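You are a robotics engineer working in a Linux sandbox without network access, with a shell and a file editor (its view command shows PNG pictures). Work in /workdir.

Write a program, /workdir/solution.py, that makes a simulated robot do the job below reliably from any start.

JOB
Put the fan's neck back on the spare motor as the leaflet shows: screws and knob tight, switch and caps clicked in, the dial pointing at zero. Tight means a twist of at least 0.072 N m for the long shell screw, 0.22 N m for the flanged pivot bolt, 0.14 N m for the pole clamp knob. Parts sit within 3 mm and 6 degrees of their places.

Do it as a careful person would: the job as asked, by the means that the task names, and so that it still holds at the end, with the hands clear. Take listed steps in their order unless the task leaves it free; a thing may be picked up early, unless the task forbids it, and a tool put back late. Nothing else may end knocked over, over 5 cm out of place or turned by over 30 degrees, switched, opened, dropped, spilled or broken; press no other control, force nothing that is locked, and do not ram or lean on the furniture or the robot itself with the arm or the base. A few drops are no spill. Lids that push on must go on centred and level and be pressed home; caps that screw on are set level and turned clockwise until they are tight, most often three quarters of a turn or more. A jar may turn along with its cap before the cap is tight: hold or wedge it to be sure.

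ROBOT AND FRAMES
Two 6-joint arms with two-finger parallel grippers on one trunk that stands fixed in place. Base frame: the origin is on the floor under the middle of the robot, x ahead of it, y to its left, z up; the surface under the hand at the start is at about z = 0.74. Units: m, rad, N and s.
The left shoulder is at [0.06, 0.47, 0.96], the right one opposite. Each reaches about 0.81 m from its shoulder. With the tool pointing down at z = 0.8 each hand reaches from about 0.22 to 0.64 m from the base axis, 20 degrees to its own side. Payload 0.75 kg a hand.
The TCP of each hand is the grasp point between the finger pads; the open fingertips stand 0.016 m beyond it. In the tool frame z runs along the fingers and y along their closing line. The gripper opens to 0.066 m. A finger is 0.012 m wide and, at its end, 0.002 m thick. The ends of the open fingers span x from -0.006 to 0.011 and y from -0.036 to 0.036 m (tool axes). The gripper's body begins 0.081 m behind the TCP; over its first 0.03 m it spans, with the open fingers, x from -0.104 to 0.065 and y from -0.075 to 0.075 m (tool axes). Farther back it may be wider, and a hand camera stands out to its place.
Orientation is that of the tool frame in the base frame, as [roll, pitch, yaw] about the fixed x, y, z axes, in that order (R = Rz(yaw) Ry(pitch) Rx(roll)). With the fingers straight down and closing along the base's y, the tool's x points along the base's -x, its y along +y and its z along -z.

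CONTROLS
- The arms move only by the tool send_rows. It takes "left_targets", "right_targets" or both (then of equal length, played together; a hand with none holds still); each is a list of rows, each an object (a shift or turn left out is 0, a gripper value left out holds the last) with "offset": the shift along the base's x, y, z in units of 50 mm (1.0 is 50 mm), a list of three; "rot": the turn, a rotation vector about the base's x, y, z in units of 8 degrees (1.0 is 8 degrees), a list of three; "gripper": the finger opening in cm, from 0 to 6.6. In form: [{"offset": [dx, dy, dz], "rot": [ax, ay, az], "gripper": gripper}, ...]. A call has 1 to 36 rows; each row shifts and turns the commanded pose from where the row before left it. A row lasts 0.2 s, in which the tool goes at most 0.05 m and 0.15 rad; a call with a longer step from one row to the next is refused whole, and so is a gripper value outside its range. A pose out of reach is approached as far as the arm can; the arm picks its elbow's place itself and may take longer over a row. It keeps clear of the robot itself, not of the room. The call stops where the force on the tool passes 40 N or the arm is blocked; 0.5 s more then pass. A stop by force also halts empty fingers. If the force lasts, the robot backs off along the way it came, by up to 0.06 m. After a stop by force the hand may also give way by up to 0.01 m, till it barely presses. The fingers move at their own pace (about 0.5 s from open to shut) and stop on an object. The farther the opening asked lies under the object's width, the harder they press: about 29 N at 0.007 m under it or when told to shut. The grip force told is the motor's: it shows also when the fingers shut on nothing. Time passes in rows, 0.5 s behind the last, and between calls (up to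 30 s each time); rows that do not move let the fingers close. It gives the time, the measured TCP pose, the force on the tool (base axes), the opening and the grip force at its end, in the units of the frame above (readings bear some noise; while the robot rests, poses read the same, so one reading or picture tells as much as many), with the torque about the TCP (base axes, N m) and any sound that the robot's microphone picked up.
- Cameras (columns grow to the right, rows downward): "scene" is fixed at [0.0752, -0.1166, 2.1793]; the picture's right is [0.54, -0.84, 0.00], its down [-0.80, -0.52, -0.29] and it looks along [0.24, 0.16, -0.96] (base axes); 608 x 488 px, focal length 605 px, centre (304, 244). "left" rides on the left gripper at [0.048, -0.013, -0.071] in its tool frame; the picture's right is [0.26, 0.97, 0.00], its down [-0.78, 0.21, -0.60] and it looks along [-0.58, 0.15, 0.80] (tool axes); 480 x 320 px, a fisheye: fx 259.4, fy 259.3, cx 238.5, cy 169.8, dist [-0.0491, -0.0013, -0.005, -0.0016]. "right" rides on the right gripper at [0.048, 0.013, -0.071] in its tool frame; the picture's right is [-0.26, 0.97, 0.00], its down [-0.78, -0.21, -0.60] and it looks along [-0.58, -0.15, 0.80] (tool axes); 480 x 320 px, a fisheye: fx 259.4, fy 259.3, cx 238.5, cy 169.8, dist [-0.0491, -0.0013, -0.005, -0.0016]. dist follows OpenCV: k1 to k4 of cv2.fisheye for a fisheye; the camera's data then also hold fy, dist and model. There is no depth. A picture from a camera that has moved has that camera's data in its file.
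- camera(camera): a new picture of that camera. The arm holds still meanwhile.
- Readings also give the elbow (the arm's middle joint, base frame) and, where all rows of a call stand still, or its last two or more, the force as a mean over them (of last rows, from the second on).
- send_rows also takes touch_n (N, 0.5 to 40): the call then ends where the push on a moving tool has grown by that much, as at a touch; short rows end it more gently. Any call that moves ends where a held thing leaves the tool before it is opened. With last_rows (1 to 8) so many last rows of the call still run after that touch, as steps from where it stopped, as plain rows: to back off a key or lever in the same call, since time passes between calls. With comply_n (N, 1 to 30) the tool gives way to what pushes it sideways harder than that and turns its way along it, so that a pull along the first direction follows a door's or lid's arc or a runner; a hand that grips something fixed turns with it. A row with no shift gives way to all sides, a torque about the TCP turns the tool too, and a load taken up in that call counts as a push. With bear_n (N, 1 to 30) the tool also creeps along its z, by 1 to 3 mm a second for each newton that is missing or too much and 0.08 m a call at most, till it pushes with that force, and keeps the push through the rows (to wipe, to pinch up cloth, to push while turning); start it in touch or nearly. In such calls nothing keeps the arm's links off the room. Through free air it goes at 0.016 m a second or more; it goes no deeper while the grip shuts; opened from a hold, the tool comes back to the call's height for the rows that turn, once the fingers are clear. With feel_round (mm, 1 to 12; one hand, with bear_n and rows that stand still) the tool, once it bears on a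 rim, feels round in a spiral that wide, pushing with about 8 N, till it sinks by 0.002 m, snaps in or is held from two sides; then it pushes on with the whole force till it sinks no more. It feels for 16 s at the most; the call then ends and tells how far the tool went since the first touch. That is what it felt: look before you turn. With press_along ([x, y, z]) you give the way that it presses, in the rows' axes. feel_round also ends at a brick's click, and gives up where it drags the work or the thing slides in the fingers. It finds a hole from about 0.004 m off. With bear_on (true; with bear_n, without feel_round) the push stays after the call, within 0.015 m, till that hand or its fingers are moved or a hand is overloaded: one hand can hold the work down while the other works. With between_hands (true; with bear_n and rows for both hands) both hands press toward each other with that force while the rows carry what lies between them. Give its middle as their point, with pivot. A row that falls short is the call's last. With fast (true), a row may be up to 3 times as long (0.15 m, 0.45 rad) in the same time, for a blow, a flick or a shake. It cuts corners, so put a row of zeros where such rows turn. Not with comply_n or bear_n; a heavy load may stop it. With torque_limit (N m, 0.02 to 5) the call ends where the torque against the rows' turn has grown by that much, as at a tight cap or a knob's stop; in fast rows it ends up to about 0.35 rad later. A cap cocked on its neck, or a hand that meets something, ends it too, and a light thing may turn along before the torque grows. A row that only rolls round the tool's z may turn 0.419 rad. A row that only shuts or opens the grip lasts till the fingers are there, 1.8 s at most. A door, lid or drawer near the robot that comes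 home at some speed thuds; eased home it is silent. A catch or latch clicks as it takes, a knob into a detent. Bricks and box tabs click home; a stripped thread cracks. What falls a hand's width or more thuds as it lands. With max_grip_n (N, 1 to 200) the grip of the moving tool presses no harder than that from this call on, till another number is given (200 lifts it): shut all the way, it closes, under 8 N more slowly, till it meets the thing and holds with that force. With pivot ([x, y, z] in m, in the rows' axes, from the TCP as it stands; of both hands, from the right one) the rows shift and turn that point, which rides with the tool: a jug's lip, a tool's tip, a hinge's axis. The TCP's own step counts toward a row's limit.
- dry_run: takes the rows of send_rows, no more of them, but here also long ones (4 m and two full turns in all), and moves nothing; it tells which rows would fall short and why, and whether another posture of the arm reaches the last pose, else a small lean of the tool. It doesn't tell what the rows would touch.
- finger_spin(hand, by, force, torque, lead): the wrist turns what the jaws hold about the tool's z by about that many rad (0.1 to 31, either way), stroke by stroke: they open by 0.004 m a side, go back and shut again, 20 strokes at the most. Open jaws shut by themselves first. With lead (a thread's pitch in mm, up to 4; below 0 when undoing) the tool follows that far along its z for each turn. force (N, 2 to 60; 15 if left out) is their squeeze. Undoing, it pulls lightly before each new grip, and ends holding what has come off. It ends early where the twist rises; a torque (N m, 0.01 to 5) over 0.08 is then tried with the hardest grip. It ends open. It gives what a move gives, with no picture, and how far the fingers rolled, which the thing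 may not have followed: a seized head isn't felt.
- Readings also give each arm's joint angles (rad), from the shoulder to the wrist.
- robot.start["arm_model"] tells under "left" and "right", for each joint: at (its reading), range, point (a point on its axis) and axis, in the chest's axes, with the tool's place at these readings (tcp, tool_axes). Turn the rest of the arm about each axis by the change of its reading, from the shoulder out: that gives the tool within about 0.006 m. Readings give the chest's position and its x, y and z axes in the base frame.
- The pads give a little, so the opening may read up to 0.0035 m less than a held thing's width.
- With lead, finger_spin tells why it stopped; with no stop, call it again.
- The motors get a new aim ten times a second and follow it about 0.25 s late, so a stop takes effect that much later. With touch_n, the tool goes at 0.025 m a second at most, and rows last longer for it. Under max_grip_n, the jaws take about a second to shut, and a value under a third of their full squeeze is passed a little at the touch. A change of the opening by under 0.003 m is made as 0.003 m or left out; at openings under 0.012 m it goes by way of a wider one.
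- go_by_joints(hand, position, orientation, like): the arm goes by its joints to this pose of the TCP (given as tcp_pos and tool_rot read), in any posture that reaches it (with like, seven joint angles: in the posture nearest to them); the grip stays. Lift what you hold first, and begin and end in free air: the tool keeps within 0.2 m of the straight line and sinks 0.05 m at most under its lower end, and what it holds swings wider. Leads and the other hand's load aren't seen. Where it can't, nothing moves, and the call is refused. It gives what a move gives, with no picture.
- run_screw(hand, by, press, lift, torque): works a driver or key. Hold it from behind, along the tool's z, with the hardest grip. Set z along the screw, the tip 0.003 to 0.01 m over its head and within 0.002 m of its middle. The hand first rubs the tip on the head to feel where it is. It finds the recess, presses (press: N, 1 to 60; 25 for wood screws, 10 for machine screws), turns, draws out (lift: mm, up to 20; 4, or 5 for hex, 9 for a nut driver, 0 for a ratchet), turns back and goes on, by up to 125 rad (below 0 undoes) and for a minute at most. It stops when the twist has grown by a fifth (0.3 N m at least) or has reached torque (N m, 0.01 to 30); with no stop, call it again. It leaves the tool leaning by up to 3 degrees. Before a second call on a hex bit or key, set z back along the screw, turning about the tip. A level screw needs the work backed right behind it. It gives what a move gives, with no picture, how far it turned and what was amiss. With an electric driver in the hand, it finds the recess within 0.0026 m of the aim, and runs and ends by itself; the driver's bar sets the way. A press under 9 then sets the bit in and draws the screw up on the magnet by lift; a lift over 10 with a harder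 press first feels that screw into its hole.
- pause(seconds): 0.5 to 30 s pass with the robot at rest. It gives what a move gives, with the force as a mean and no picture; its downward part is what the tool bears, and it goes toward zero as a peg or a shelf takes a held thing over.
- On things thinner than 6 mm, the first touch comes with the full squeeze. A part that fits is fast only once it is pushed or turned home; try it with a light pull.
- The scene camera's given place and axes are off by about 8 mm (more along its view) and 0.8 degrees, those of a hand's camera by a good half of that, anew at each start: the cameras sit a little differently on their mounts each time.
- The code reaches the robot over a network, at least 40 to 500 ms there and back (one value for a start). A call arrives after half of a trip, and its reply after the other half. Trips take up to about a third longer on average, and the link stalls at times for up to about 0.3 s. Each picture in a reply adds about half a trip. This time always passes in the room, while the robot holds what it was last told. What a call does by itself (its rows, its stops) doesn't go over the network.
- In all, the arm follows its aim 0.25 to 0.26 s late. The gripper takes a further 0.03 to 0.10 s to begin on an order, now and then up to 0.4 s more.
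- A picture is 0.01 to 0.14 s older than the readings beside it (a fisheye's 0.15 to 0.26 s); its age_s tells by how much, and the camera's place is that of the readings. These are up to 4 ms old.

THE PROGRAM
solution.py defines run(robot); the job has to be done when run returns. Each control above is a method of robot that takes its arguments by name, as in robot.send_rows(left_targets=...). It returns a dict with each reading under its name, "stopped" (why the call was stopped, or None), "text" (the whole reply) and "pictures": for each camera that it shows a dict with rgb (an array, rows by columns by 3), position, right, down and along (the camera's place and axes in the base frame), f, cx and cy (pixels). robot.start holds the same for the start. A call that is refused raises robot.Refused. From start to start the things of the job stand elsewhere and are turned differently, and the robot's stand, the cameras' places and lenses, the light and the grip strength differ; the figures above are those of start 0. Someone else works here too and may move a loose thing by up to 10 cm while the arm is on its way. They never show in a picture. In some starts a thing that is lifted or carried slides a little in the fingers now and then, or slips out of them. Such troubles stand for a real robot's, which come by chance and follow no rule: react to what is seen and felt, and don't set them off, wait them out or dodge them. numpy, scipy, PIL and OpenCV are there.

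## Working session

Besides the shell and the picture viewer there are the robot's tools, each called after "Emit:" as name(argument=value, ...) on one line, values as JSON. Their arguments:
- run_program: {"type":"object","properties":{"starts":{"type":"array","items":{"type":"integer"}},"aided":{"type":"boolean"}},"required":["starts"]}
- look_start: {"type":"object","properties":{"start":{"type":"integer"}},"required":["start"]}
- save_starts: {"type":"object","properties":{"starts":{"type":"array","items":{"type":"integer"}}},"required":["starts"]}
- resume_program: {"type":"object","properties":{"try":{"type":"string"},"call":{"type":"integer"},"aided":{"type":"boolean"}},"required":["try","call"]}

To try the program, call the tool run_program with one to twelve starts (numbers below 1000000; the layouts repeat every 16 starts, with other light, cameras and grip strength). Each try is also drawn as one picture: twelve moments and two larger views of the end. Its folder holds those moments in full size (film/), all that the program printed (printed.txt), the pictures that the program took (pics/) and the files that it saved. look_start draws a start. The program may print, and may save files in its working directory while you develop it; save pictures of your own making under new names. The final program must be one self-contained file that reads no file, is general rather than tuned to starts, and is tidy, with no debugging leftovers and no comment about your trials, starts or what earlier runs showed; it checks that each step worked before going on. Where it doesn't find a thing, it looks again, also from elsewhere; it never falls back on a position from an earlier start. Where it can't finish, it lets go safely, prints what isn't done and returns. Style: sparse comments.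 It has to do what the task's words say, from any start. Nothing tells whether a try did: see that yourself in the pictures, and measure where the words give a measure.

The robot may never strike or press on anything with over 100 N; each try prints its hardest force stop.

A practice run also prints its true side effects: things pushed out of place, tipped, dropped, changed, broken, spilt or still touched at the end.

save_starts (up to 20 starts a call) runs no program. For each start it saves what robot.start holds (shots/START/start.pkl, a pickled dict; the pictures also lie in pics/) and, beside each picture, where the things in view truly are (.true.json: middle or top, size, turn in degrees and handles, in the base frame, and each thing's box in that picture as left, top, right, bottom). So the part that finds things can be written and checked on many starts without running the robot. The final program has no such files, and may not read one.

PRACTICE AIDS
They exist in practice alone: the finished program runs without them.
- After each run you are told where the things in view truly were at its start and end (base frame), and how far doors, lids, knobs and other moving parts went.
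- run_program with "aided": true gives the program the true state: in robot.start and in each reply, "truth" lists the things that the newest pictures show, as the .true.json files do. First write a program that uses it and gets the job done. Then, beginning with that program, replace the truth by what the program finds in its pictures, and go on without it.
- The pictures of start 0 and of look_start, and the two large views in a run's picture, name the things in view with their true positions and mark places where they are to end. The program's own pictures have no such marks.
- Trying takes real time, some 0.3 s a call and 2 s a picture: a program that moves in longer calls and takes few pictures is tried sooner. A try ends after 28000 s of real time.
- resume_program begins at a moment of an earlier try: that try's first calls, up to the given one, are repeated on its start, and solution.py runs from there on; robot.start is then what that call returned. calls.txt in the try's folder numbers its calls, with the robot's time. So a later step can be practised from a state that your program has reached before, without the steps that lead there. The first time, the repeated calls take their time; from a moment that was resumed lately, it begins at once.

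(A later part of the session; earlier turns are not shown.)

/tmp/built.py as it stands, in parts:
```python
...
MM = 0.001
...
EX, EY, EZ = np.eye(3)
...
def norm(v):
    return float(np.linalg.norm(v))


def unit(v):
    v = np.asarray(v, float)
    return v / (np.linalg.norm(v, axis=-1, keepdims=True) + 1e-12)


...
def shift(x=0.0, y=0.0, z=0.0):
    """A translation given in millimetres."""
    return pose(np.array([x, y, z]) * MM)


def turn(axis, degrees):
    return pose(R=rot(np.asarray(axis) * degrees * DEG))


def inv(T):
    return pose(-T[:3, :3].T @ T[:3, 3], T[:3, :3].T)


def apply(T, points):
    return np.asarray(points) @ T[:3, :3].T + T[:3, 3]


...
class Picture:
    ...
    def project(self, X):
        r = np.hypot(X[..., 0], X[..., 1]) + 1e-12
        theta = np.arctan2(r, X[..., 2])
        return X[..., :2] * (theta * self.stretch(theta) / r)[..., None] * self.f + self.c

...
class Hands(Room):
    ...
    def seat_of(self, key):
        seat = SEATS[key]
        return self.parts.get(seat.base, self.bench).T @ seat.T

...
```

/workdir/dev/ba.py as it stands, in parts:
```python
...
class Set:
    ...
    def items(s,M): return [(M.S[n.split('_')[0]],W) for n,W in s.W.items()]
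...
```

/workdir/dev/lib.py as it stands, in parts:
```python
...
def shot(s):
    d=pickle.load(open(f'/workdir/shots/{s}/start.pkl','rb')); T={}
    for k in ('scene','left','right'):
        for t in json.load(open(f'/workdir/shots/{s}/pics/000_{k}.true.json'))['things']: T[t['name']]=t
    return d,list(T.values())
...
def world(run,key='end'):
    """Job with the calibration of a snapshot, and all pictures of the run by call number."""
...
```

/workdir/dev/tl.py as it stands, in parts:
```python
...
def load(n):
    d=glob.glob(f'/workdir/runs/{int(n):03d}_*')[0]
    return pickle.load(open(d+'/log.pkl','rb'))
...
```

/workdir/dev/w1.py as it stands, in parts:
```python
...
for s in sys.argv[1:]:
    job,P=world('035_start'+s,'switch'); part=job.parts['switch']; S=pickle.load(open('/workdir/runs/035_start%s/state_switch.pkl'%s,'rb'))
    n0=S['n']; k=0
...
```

View /workdir/v/a.png

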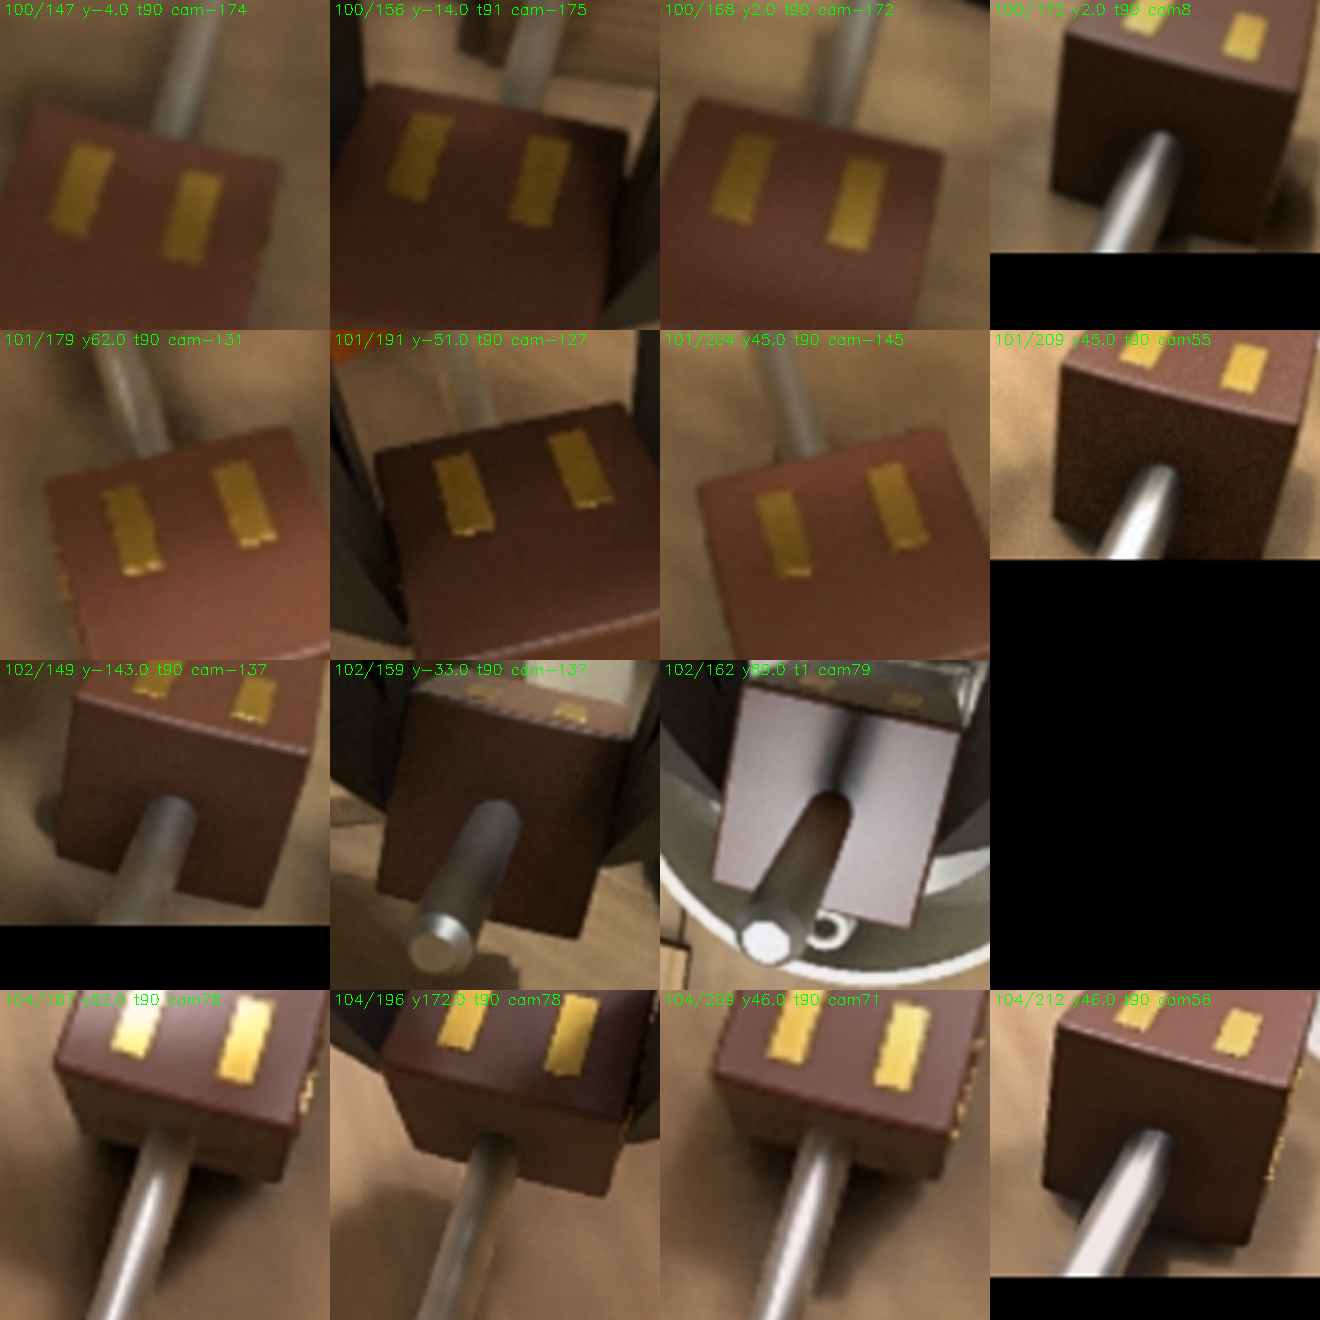

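```bash
cd /workdir/dev; cat > w2.py <<'E'
from lib import *
for s in range(16):
    try: d,T=shot(s)
    except Exception as e: print(s,e); continue
    print(s,[(t['yaw'],t['tilt'],t['size']) for t in T if 'switch' in t['name']],end='; ')
print([t['name'] for t in T]); print([t for t in T if 'switch' in t['name'] or 'dial' in t['name']])
F={k:[] for k in range(5)}
for s in '97 98 99 100 101 102 103 104 107 108 109 111'.split():
    job,P=world('035_start'+s,'sleeve'); part=job.parts['switch']
    n0=pickle.load(open('/workdir/runs/035_start%s/state_terminal.pkl'%s,'rb'))['n']; n1=pickle.load(open('/workdir/runs/035_start%s/state_upper.pkl'%s,'rb'))['n']
    yaw=[t for t in job.truth if 'switch' in t['name']][0]['yaw']; T=job.seat_of('switch')@turn(EZ,round(yaw/90)*90)
    for n,p in P.items():
        if not n0<n<n1+5: continue
        for k in range(5):
            A=T@(turn(EZ,90*k)@shift(13.75,0,14)@turn(EY,90) if k<4 else shift(0,0,27.7)); v=p.T[:3,3]-A[:3,3]; c=unit(v)@A[:3,2]
            g=np.stack([*np.meshgrid(np.linspace(-17,17,160),np.linspace(-17,17,160),indexing='ij'),np.zeros((160,160))],-1).reshape(-1,3)*MM
            X=apply(inv(p.T)@A,g)
            if c<0.15 or X[:,2].min()<0.02: continue
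            uv=p.project(X).reshape(160,160,2).astype(np.float32)
            if uv.min()<0 or uv[...,0].max()>479 or uv[...,1].max()>319: continue
            im=cv2.remap(p.rgb[:,:,::-1].copy(),uv[...,0],uv[...,1],cv2.INTER_CUBIC); im=(255*(im/255)**0.7).astype(np.uint8); cv2.putText(im,'%s/%d'%(s,n),(3,12),0,0.4,(0,255,0),1)
            F[k].append((c/norm(v)**2,s,im))
rows=[]
for k in F:
    L=[]; seen=[]
    for sc,s,im in sorted(F[k],key=lambda x:-x[0]):
        if seen.count(s)<3: L.append(im); seen.append(s)
    rows.append(np.hstack((L+[np.zeros((160,160,3),np.uint8)]*8)[:8]))
cv2.imwrite('/workdir/v/a.png',np.vstack(rows))
E
export OMP_NUM_THREADS=1 OPENBLAS_NUM_THREADS=1; python w2.py
```

```text
0 [(-71.0, 90, [0.028, 0.028, 0.062])]; 1 [(-48.0, 0, [0.028, 0.028, 0.062])]; 2 [(-151.0, 90, [0.028, 0.028, 0.062])]; 3 [(141.0, 90, [0.028, 0.028, 0.062])]; 4 [(-4.0, 90, [0.028, 0.028, 0.062])]; 5 [(62.0, 90, [0.028, 0.028, 0.062])]; 6 [(-143.0, 90, [0.028, 0.028, 0.062])]; 7 [(90.0, 90, [0.028, 0.028, 0.062])]; 8 [(52.0, 90, [0.028, 0.028, 0.062])]; 9 [(4.0, 90, [0.028, 0.028, 0.062])]; 10 [(-23.0, 90, [0.028, 0.028, 0.062])]; 11 [(128.0, 90, [0.028, 0.028, 0.062])]; 12 [(153.0, 90, [0.028, 0.028, 0.062])]; 13 [(-2.0, 90, [0.028, 0.028, 0.062])]; 14 [(-173.0, 90, [0.028, 0.028, 0.062])]; 15 [(-146.0, 90, [0.028, 0.028, 0.062])]; ['toothed tilt ring', 'lower neck shell', 'black capacitor', 'orange terminal block', 'black pole sleeve', 'upper neck shell', 'red fibre washer', 'rotary speed switch', 'long shell screw', 'flanged pivot bolt', 'grey pivot cap', 'pointer dial', 'rubber cord bush', 'pole clamp knob', 'yellow cross screwdriver']
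[{'name': 'rotary speed switch', 'centre': [0.451, 0.046, 0.754], 'size': [0.028, 0.028, 0.062], 'yaw': -146.0, 'tilt': 90, 'foot_top_z': [0.74, 0.768], 'box': [359, 79, 380, 94]}, {'name': 'pointer dial', 'centre': [0.428, -0.107, 0.751], 'size': [0.034, 0.034, 0.023], 'yaw': -122.0, 'tilt': 0, 'foot_top_z': [0.74, 0.763], 'box': [283, 83, 303, 103]}]
```

View /workdir/v/a.png

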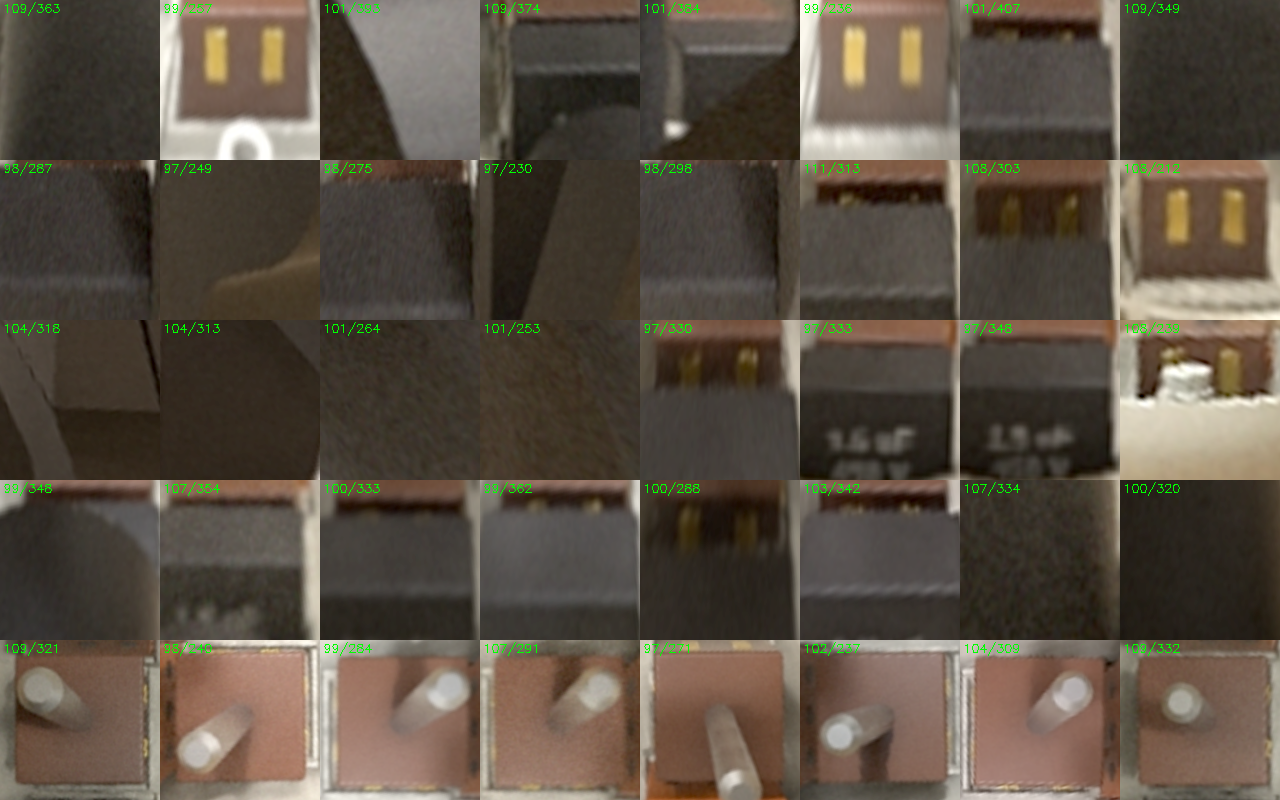

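```bash
cd /workdir/dev; cat > w3.py <<'E'
from lib import *
F={k:[] for k in range(6)}
for s in '98 99 100 101 102 103 104 107 108 109 111'.split():
    job,P=world('035_start'+s,'switch'); part=job.parts['switch']
    n0=pickle.load(open('/workdir/runs/035_start%s/state_switch.pkl'%s,'rb'))['n']
    T=min(part.T@part.turns,key=lambda T:T[2,0])
    for n,p in P.items():
        if n>n0+8: continue
        for k in range(6):
            A=T@[turn(EY,180),shift(0,0,61.5),turn(EZ,90)@shift(13.75,0,14)@turn(EY,90),turn(EZ,180)@shift(13.75,0,14)@turn(EY,90),turn(EZ,270)@shift(13.75,0,14)@turn(EY,90),turn(EZ,180)@shift(0,0,46)@turn(EY,90)][k]; v=p.T[:3,3]-A[:3,3]; c=unit(v)@A[:3,2]; h=8 if k==1 else 18
            g=np.stack([*np.meshgrid(np.linspace(-h,h,160),np.linspace(-h,h,160),indexing='ij'),np.zeros((160,160))],-1).reshape(-1,3)*MM
            X=apply(inv(p.T)@A,g)
            if c<0.15 or X[:,2].min()<0.02: continue
            uv=p.project(X).reshape(160,160,2).astype(np.float32)
            if uv.min()<0 or uv[...,0].max()>479 or uv[...,1].max()>319: continue
            im=cv2.remap(p.rgb[:,:,::-1].copy(),uv[...,0],uv[...,1],cv2.INTER_CUBIC); im=(255*(im/255)**0.6).astype(np.uint8); cv2.putText(im,'%s/%d'%(s,n),(3,12),0,0.4,(0,255,0),1)
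            F[k].append((c/norm(v)**2,s,im))
rows=[]
for k in F:
    L=[]; seen=[]
    for sc,s,im in sorted(F[k],key=lambda x:-x[0]):
        if seen.count(s)<2: L.append(im); seen.append(s)
    rows.append(np.hstack((L+[np.zeros((160,160,3),np.uint8)]*8)[:8]))
cv2.imwrite('/workdir/v/a.png',np.vstack(rows))
E
export OMP_NUM_THREADS=1 OPENBLAS_NUM_THREADS=1; python w3.py; ls /workdir/v | head -50
```

```text
a.png
b.png
c.png
h0.png
h1.png
leaf.png
s0.png
sc0.png
sc1.png
sc2.png
sc3.png
```

View /workdir/v/a.png

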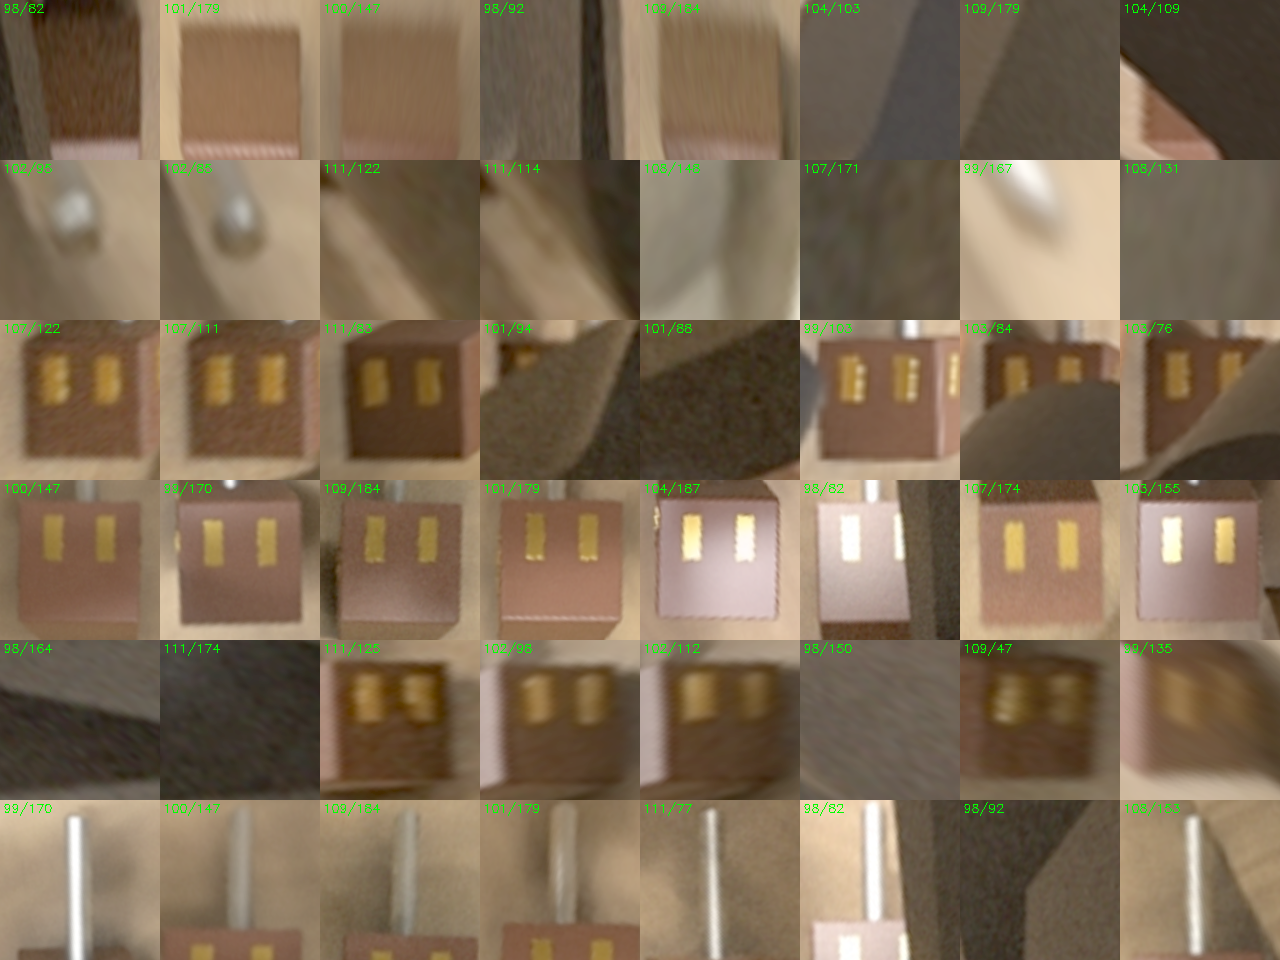

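View /workdir/v/c.png

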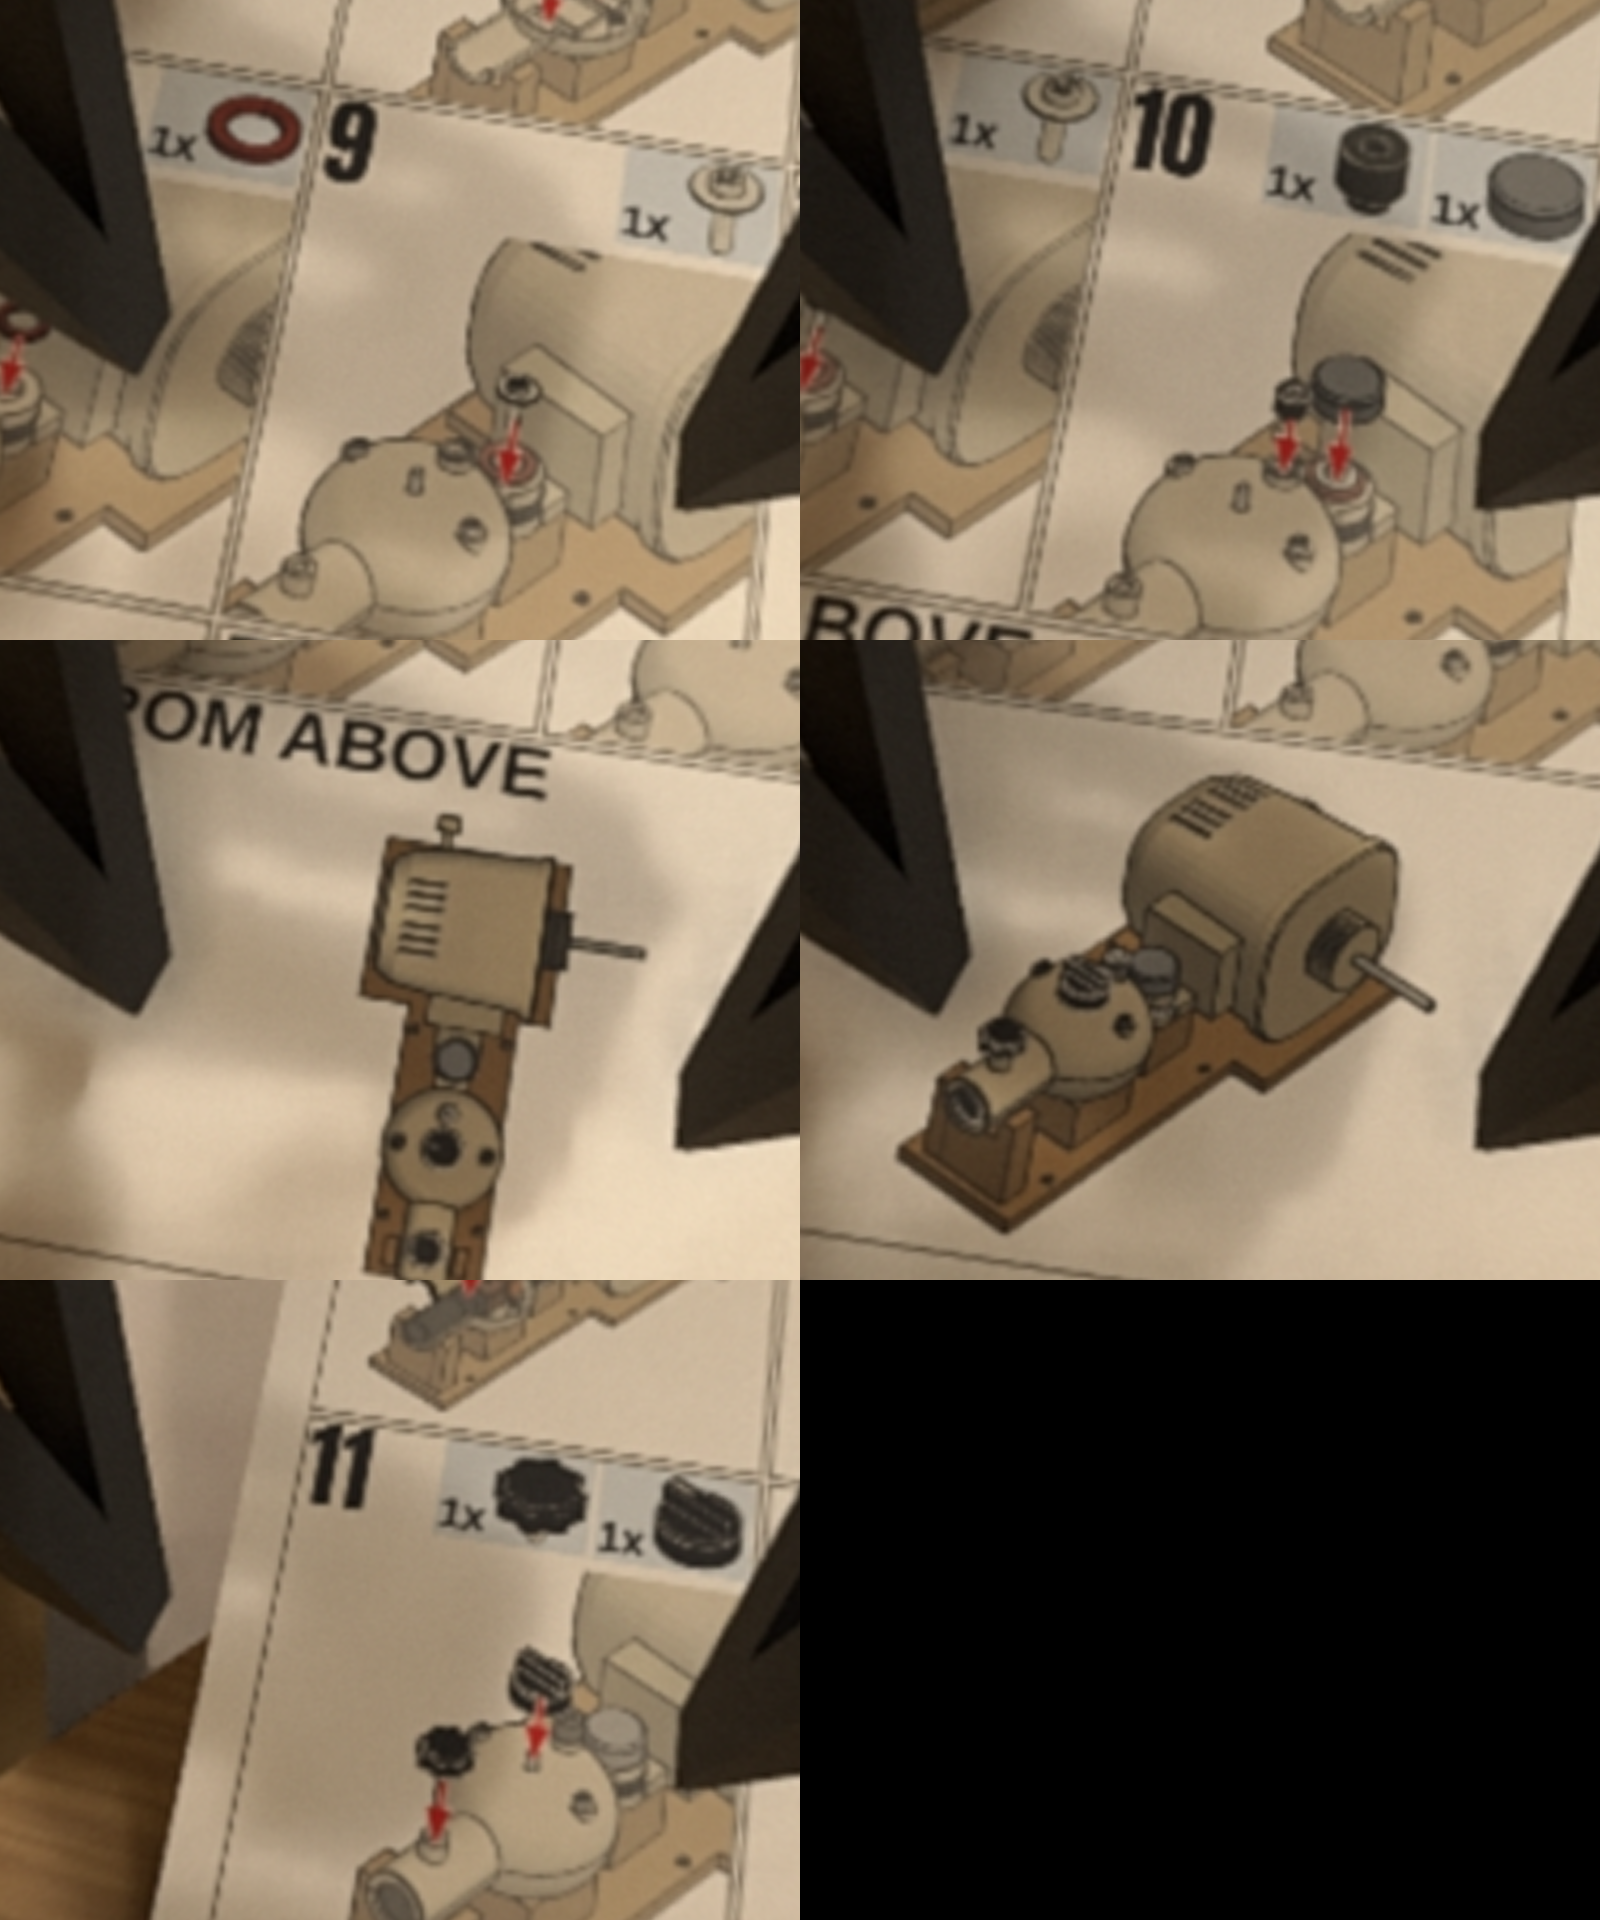

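```bash
cd /workdir; ls runs/035_start102/film; python -c "
from PIL import Image
for f in ['v/b.png','v/c.png','v/leaf.png','runs/035_start102/film.png']: print(f,Image.open(f).size)"
```

```text
00_0s.png
01_58s.png
02_114s.png
03_223s.png
04_356s.png
05_543s.png
06_831s.png
07_1025s.png
08_1268s.png
09_1566s.png
10_1929s.png
11_2276s.png
v/b.png (1404, 618)
v/c.png (1600, 1920)
v/leaf.png (1330, 1050)
runs/035_start102/film.png (1280, 1000)
```

```bash
cd /workdir; cat src/f_room.py
```

```text
# ---------------------------------------------------------------- finding a way

FAR = 40 * MM


def lattice(low, high, step):
    """Points on the table, rows along x and columns along y."""
    x, y = np.meshgrid(np.arange(low[0], high[0], step), np.arange(low[1], high[1], step), indexing="ij")
    return np.stack([x, y, np.full(x.shape, TABLE)], -1)


Take = collections.namedtuple("Take", "cost arm grip tool opening", defaults=[None] * 4)


class Room:
    """What stands where, and which moves keep clear of it."""

    def __init__(self, robot):
        self.robot = robot
        self.arms = [Arm(robot, "left"), Arm(robot, "right")]
        fixtures = cradle_shape() + stands_shape()
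        self.wood = fixtures + Shape([box(*TOP, (-20, 0))])
        self.bench = Thing(fixtures + motor_shape() + surroundings_shape())
        self.leaflet = Thing(leaflet_shape())
        self.trunk = Thing(Shape([box((-150, 182), 1260, (700, 832))]), np.eye(4))
        self.parts = make_parts()
        self.driver = Part("screwdriver", driver_shape(), 4, None, pinch(109, 27), (95,))
        self.hand, self.busy = hand_shape(), self.arms[0]
        self.random = np.random.default_rng(0)

    def things(self, *but):
        """All that stands round the busy hand, among it the other hand if that holds something out."""
        but += (self.busy.held,)
        found = [(p.shape, p.T) for p in (self.bench, self.leaflet, self.trunk, self.driver, *self.parts.values()) if p.T is not None and p not in but]
        return found + [(self.hand, arm.tool) for arm in self.arms if arm.held is not None and arm is not self.busy]

    def distance(self, points, things, limit=FAR):
        """From points to the nearest of the things, up to a limit."""
        flat = points.reshape(-1, 3)
        out = np.full(len(flat), limit)
        for shape, T in things:
            ids = np.flatnonzero(((flat - apply(T, shape.middle)) ** 2).sum(1) < (shape.radius + limit) ** 2)
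            local = apply(inv(T), flat[ids])
            close = (local.max(0, initial=-9) > shape.lows - limit) & (local.min(0, initial=9) < shape.highs + limit)
            for i in np.flatnonzero(close.all(1)):
                near = ((local > shape.lows[i] - limit) & (local < shape.highs[i] + limit)).all(1)
                if near.any():
                    out[ids[near]] = np.minimum(out[ids[near]], shape.solids[i].distance(local[near]))
        return out.reshape(points.shape[:-1])

    def clearance(self, arm, q, opening, things, load=None, enough=10 * MM):
        """The least room to spare around the hand, the forearm and a load, for a stack of joint values."""
        elbow, wrist, tool = (arm.base(arm.errors) @ T for T in arm.chain(q + arm.errors[6:12]))
        local = HAND[:, :3] + HAND[:, 3:4] * EY * (np.zeros(len(q)) + opening)[:, None, None]
        local[..., 1] *= -np.sign(arm.shoulder[1])
        needs = HAND[:, 4]
        if load is not None:
            local, needs = np.concatenate([local, np.tile(load, (len(q), 1, 1))], 1), np.r_[needs, np.zeros(len(load))]
        points = local @ tool[:, :3, :3].transpose(0, 2, 1) + tool[:, None, :3, 3]
        forearm = wrist[:, None, :3, 3] + np.linspace(0, 0.7, 7)[:, None] * (elbow - wrist)[:, None, :3, 3]
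        points, needs = np.concatenate([points, forearm], 1), np.r_[needs, np.linspace(41, 52, 7) * MM]
        spare = np.minimum((points[..., 2] - TABLE - needs + 4 * np.maximum(points[..., 2] - TABLE - needs, 0)).min(1), enough)
        for group in (needs < 11 * MM, needs >= 11 * MM):
            gaps = self.distance(points[:, group], things, needs[group].max() + enough) - needs[group]
            spare = np.minimum(spare, gaps.min(1))
        return spare

    def effort(self, arm, tools, openings, things, sloping=14, least=0.0):
        """A cost for each tool pose; infinite where the hand can't come down to it or its jaws slope too much."""
        cost = np.full(len(tools), np.inf)
        tilt, slope = np.arccos(np.clip(-tools[:, 2, 2], -1, 1)) / DEG, np.abs(tools[:, 2, 1]) / (sloping * DEG)
        ids = np.flatnonzero((tilt < 63) & (slope < 1))
        q, above = arm.joints(tools[ids]), arm.joints(lifted(tools[ids], 35 * MM))
        stretch = np.maximum(arm.stretch(q), arm.stretch(above))
        cost[ids] = ((tilt[ids] / 32) ** 2 + 5 * slope[ids] ** 2 + 0.03 * q[:, 5] ** 2 + np.exp((0.2 - q[:, 4]) / 0.12)
                     + 2 * np.exp((stretch - REACH) / (8 * MM)))
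        ok = arm.allows(q) & arm.allows(above) & (np.abs(q[:, 5]) < 2.9) & (stretch < REACH - 3 * MM)
        for joints, weight in ((q, 0.6), (above, 0.4)):
            if ok.any():
                spare = self.clearance(arm, joints[ok], (np.zeros(len(tools)) + openings)[ids[ok]], things, enough=5 * MM)
                cost[ids[ok]] += weight * (1 - spare / (5 * MM)) ** 2
                ok[ok] = spare >= least
        cost[ids[~ok]] = np.inf
        return cost

    def grip_costs(self, part, poses, things, slack=9 * MM):
        """For each arm and each of a part's grips the least cost over equivalent poses, and the tool pose that has it."""
        tools, openings = poses[:, None] @ part.grips, np.tile(part.widths, len(poses)) + slack
        cost = np.array([self.effort(arm, np.concatenate(tools), openings, things).reshape(len(poses), -1) for arm in self.arms])
        return cost.min(1) + part.dislikes / 2, tools[cost.argmin(1), range(len(part.grips))]

    def snatch(self, part, things, rounds=9):
        """The cheapest way found to take a part, be it askew, which will do for moving it to a better place."""
        pads, best = (part.T @ part.turns)[:, None] @ part.grips @ pose(PAD), Take(np.inf)
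        upright = np.argwhere((pads[..., 2, 2] < -0.4) & (np.abs(pads[..., 2, 1]) < 0.14 + np.abs(pads[..., 2, 1]).min(0)))
        for tries in range(rounds if len(upright) else 0):
            turns, grips = self.random.choice(upright, 5000 * (1 + tries)).T
            skews, slopes, rises = self.random.uniform(-1, 1, (3, len(grips))) ** (1 if tries else 3)
            skews, slopes, chosen = skews * part.askews[grips] * DEG, slopes * 30 * DEG, pads[turns, grips]
            headings, aslant = np.arctan2(chosen[:, 1, 1], chosen[:, 0, 1]), np.arccos(np.cos(skews) * np.cos(slopes))
            tools = spun(2, headings + skews) @ spun(1, slopes) @ spun(2, -headings) @ chosen
            tools[:, :3, 3] = chosen[:, :3, 3] + np.abs(rises * slopes * part.widths[grips] / 4)[:, None] * EZ
            tools, openings = tools @ pose(-PAD), (part.widths[grips] + 14 * MM * np.sin(aslant)) / np.cos(aslant) + 7 * MM
            openings = np.minimum(openings, WIDEST)
            for arm in self.arms:
                cost = self.effort(arm, tools, openings, [*things, (part.shape, part.T)], 32, min(2 - tries / 2, 0) * MM)
                cost += part.dislikes[grips] + (skews / 0.45) ** 2
                if cost.min() < best.cost:
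                    best = Take(cost.min(), arm, *(values[cost.argmin()] for values in (grips, tools, openings)))
            if best.cost < 3 + 1.5 * tries:
                break
        return best

    def stops(self, part, seats, things, sides=(0, 0.07, -0.07, 0.22, -0.2)):
        """Ways to set a part down at roomy places: the equivalent poses, their grips' costs, and the cost from there to a seat."""
        front = apply(self.bench.T, EX * TOP[0][0] * MM)[0]
        points = lattice((max(front + 0.05, 0.26), -0.36), (0.48, 0.55), 0.01).reshape(-1, 3)
        room = self.distance(points + np.array([3, 60])[:, None, None] * MM * EZ, things, part.shape.radius + 32 * MM).min(0)
        stays = [(stay, 5 * abs(stay[2, 2] - part.resting(stay)[2, 2])) for stay in part.stays]
        if not any(np.allclose(part.resting(part.T), stay) for stay in part.stays):
            stays.append((part.resting(part.T), 2))
        stops, dislikes = [], []
        for side in sides:
            spot = points[(5 * room - np.hypot(points[:, 0] - 0.32, points[:, 1] - side)).argmax()]
            room = room - (np.linalg.norm(points - spot, axis=1) < 0.045)
            for stay, dislike in stays:
                for yaw in np.arange(0, 360 / (part.fold if abs(stay[2, 2]) > 0.99 else 1), 45):
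                    T = turn(EZ, yaw) @ stay
                    stops.append(pose(spot - apply(T, part.shape.middle) * [1, 1, 0]) @ T @ part.turns)
                    dislikes.append(1 + dislike)
        there = np.array([self.grip_costs(part, poses, things)[0] for poses in stops])
        onward = self.grip_costs(part, seats, self.things(part), 4 * MM)[0]
        for _ in range(3):
            remaining = (there + onward).min((1, 2)) + dislikes
            onward = np.minimum(onward, (there + remaining[:, None, None]).min(0))
        return np.array(stops), there, remaining

    def route(self, part, seats):
        """How to take a part on its cheapest way to a seat, and the stops if it has to be set down between."""
        things, stops = self.things(part), None
        first, tools = self.grip_costs(part, part.T @ part.turns, things)
        total = first + self.grip_costs(part, seats, things, 4 * MM)[0]
        if total.min() > 1.5:
            stops = _, there, remaining = self.stops(part, seats, things)
            via = first + (there + remaining[:, None, None]).min(0)
            moved = remaining[[part.resting(T) is part.resting(part.T) for T in stops[0][:, 0]]].min() + 2
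            if moved < min(via.min(), total.min()):
                take = self.snatch(part, things)
                if take.cost + moved < min(via.min(), total.min()):
                    return take, stops
            total, stops = (via, stops) if via.min() < total.min() else (total, None)
        side, grip = np.unravel_index(total.argmin(), total.shape)
        return Take(total.min(), self.arms[side], grip, tools[side, grip], part.widths[grip] + 7 * MM), stops

    def way(self, arm, goal, width):
        """A path to joint values over and round whatever stands between."""
        load, things = None if arm.held is None else apply(arm.grasp, arm.held.points), self.things()
        ends = self.clearance(arm, np.array([arm.q, goal]), width, things, load, 25 * MM)
        ways = []
        for swing, rise in itertools.product((0, 0.3, -0.3), (0, 0.06, 0.12, 0.2, 0.3, 0.45, 0.6)):
            stops = [arm.q, *(np.clip(q + rise * np.array([swing, -1, 0, 0, 1, 0]), *arm.limits) for q in (arm.q, goal) if rise), goal]
            path = sum((arm.paced(a, b) for a, b in zip(stops, stops[1:])), [])
            fine = np.vstack([np.linspace(a, b, 2, endpoint=False) for a, b in zip([arm.q, *path], path)])
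            gone = np.r_[0, np.cumsum(np.abs(np.diff(fine, axis=0)) @ [0.5, 0.5, 0.35, 0.2, 0.2, 0.1])]
            wanted = np.minimum(np.minimum(ends[0] + gone / 5, ends[1] + (gone[-1] - gone) / 5), 25 * MM) - 3 * MM
            spare = self.clearance(arm, fine, width, things, load, 25 * MM)
            if spare.min() > min(ends.min(), 0) - 3 * MM:
                if (spare > wanted).all():
                    return path
                ways.append(((spare - wanted / 2).min() + spare.min(), path))
        if not ways:
            raise Trouble("there is no clear way")
        return max(ways, key=lambda way: way[0])[1]

    def travel(self, arm, goal, opening=None):
        self.busy = arm
        if opening is not None and opening < arm.width - 8 * MM:
            arm.grip(opening)
        arm.follow(self.way(arm, goal, max(arm.width, opening or 0)), opening, free=False)
        arm.nudge(np.zeros(6))
```

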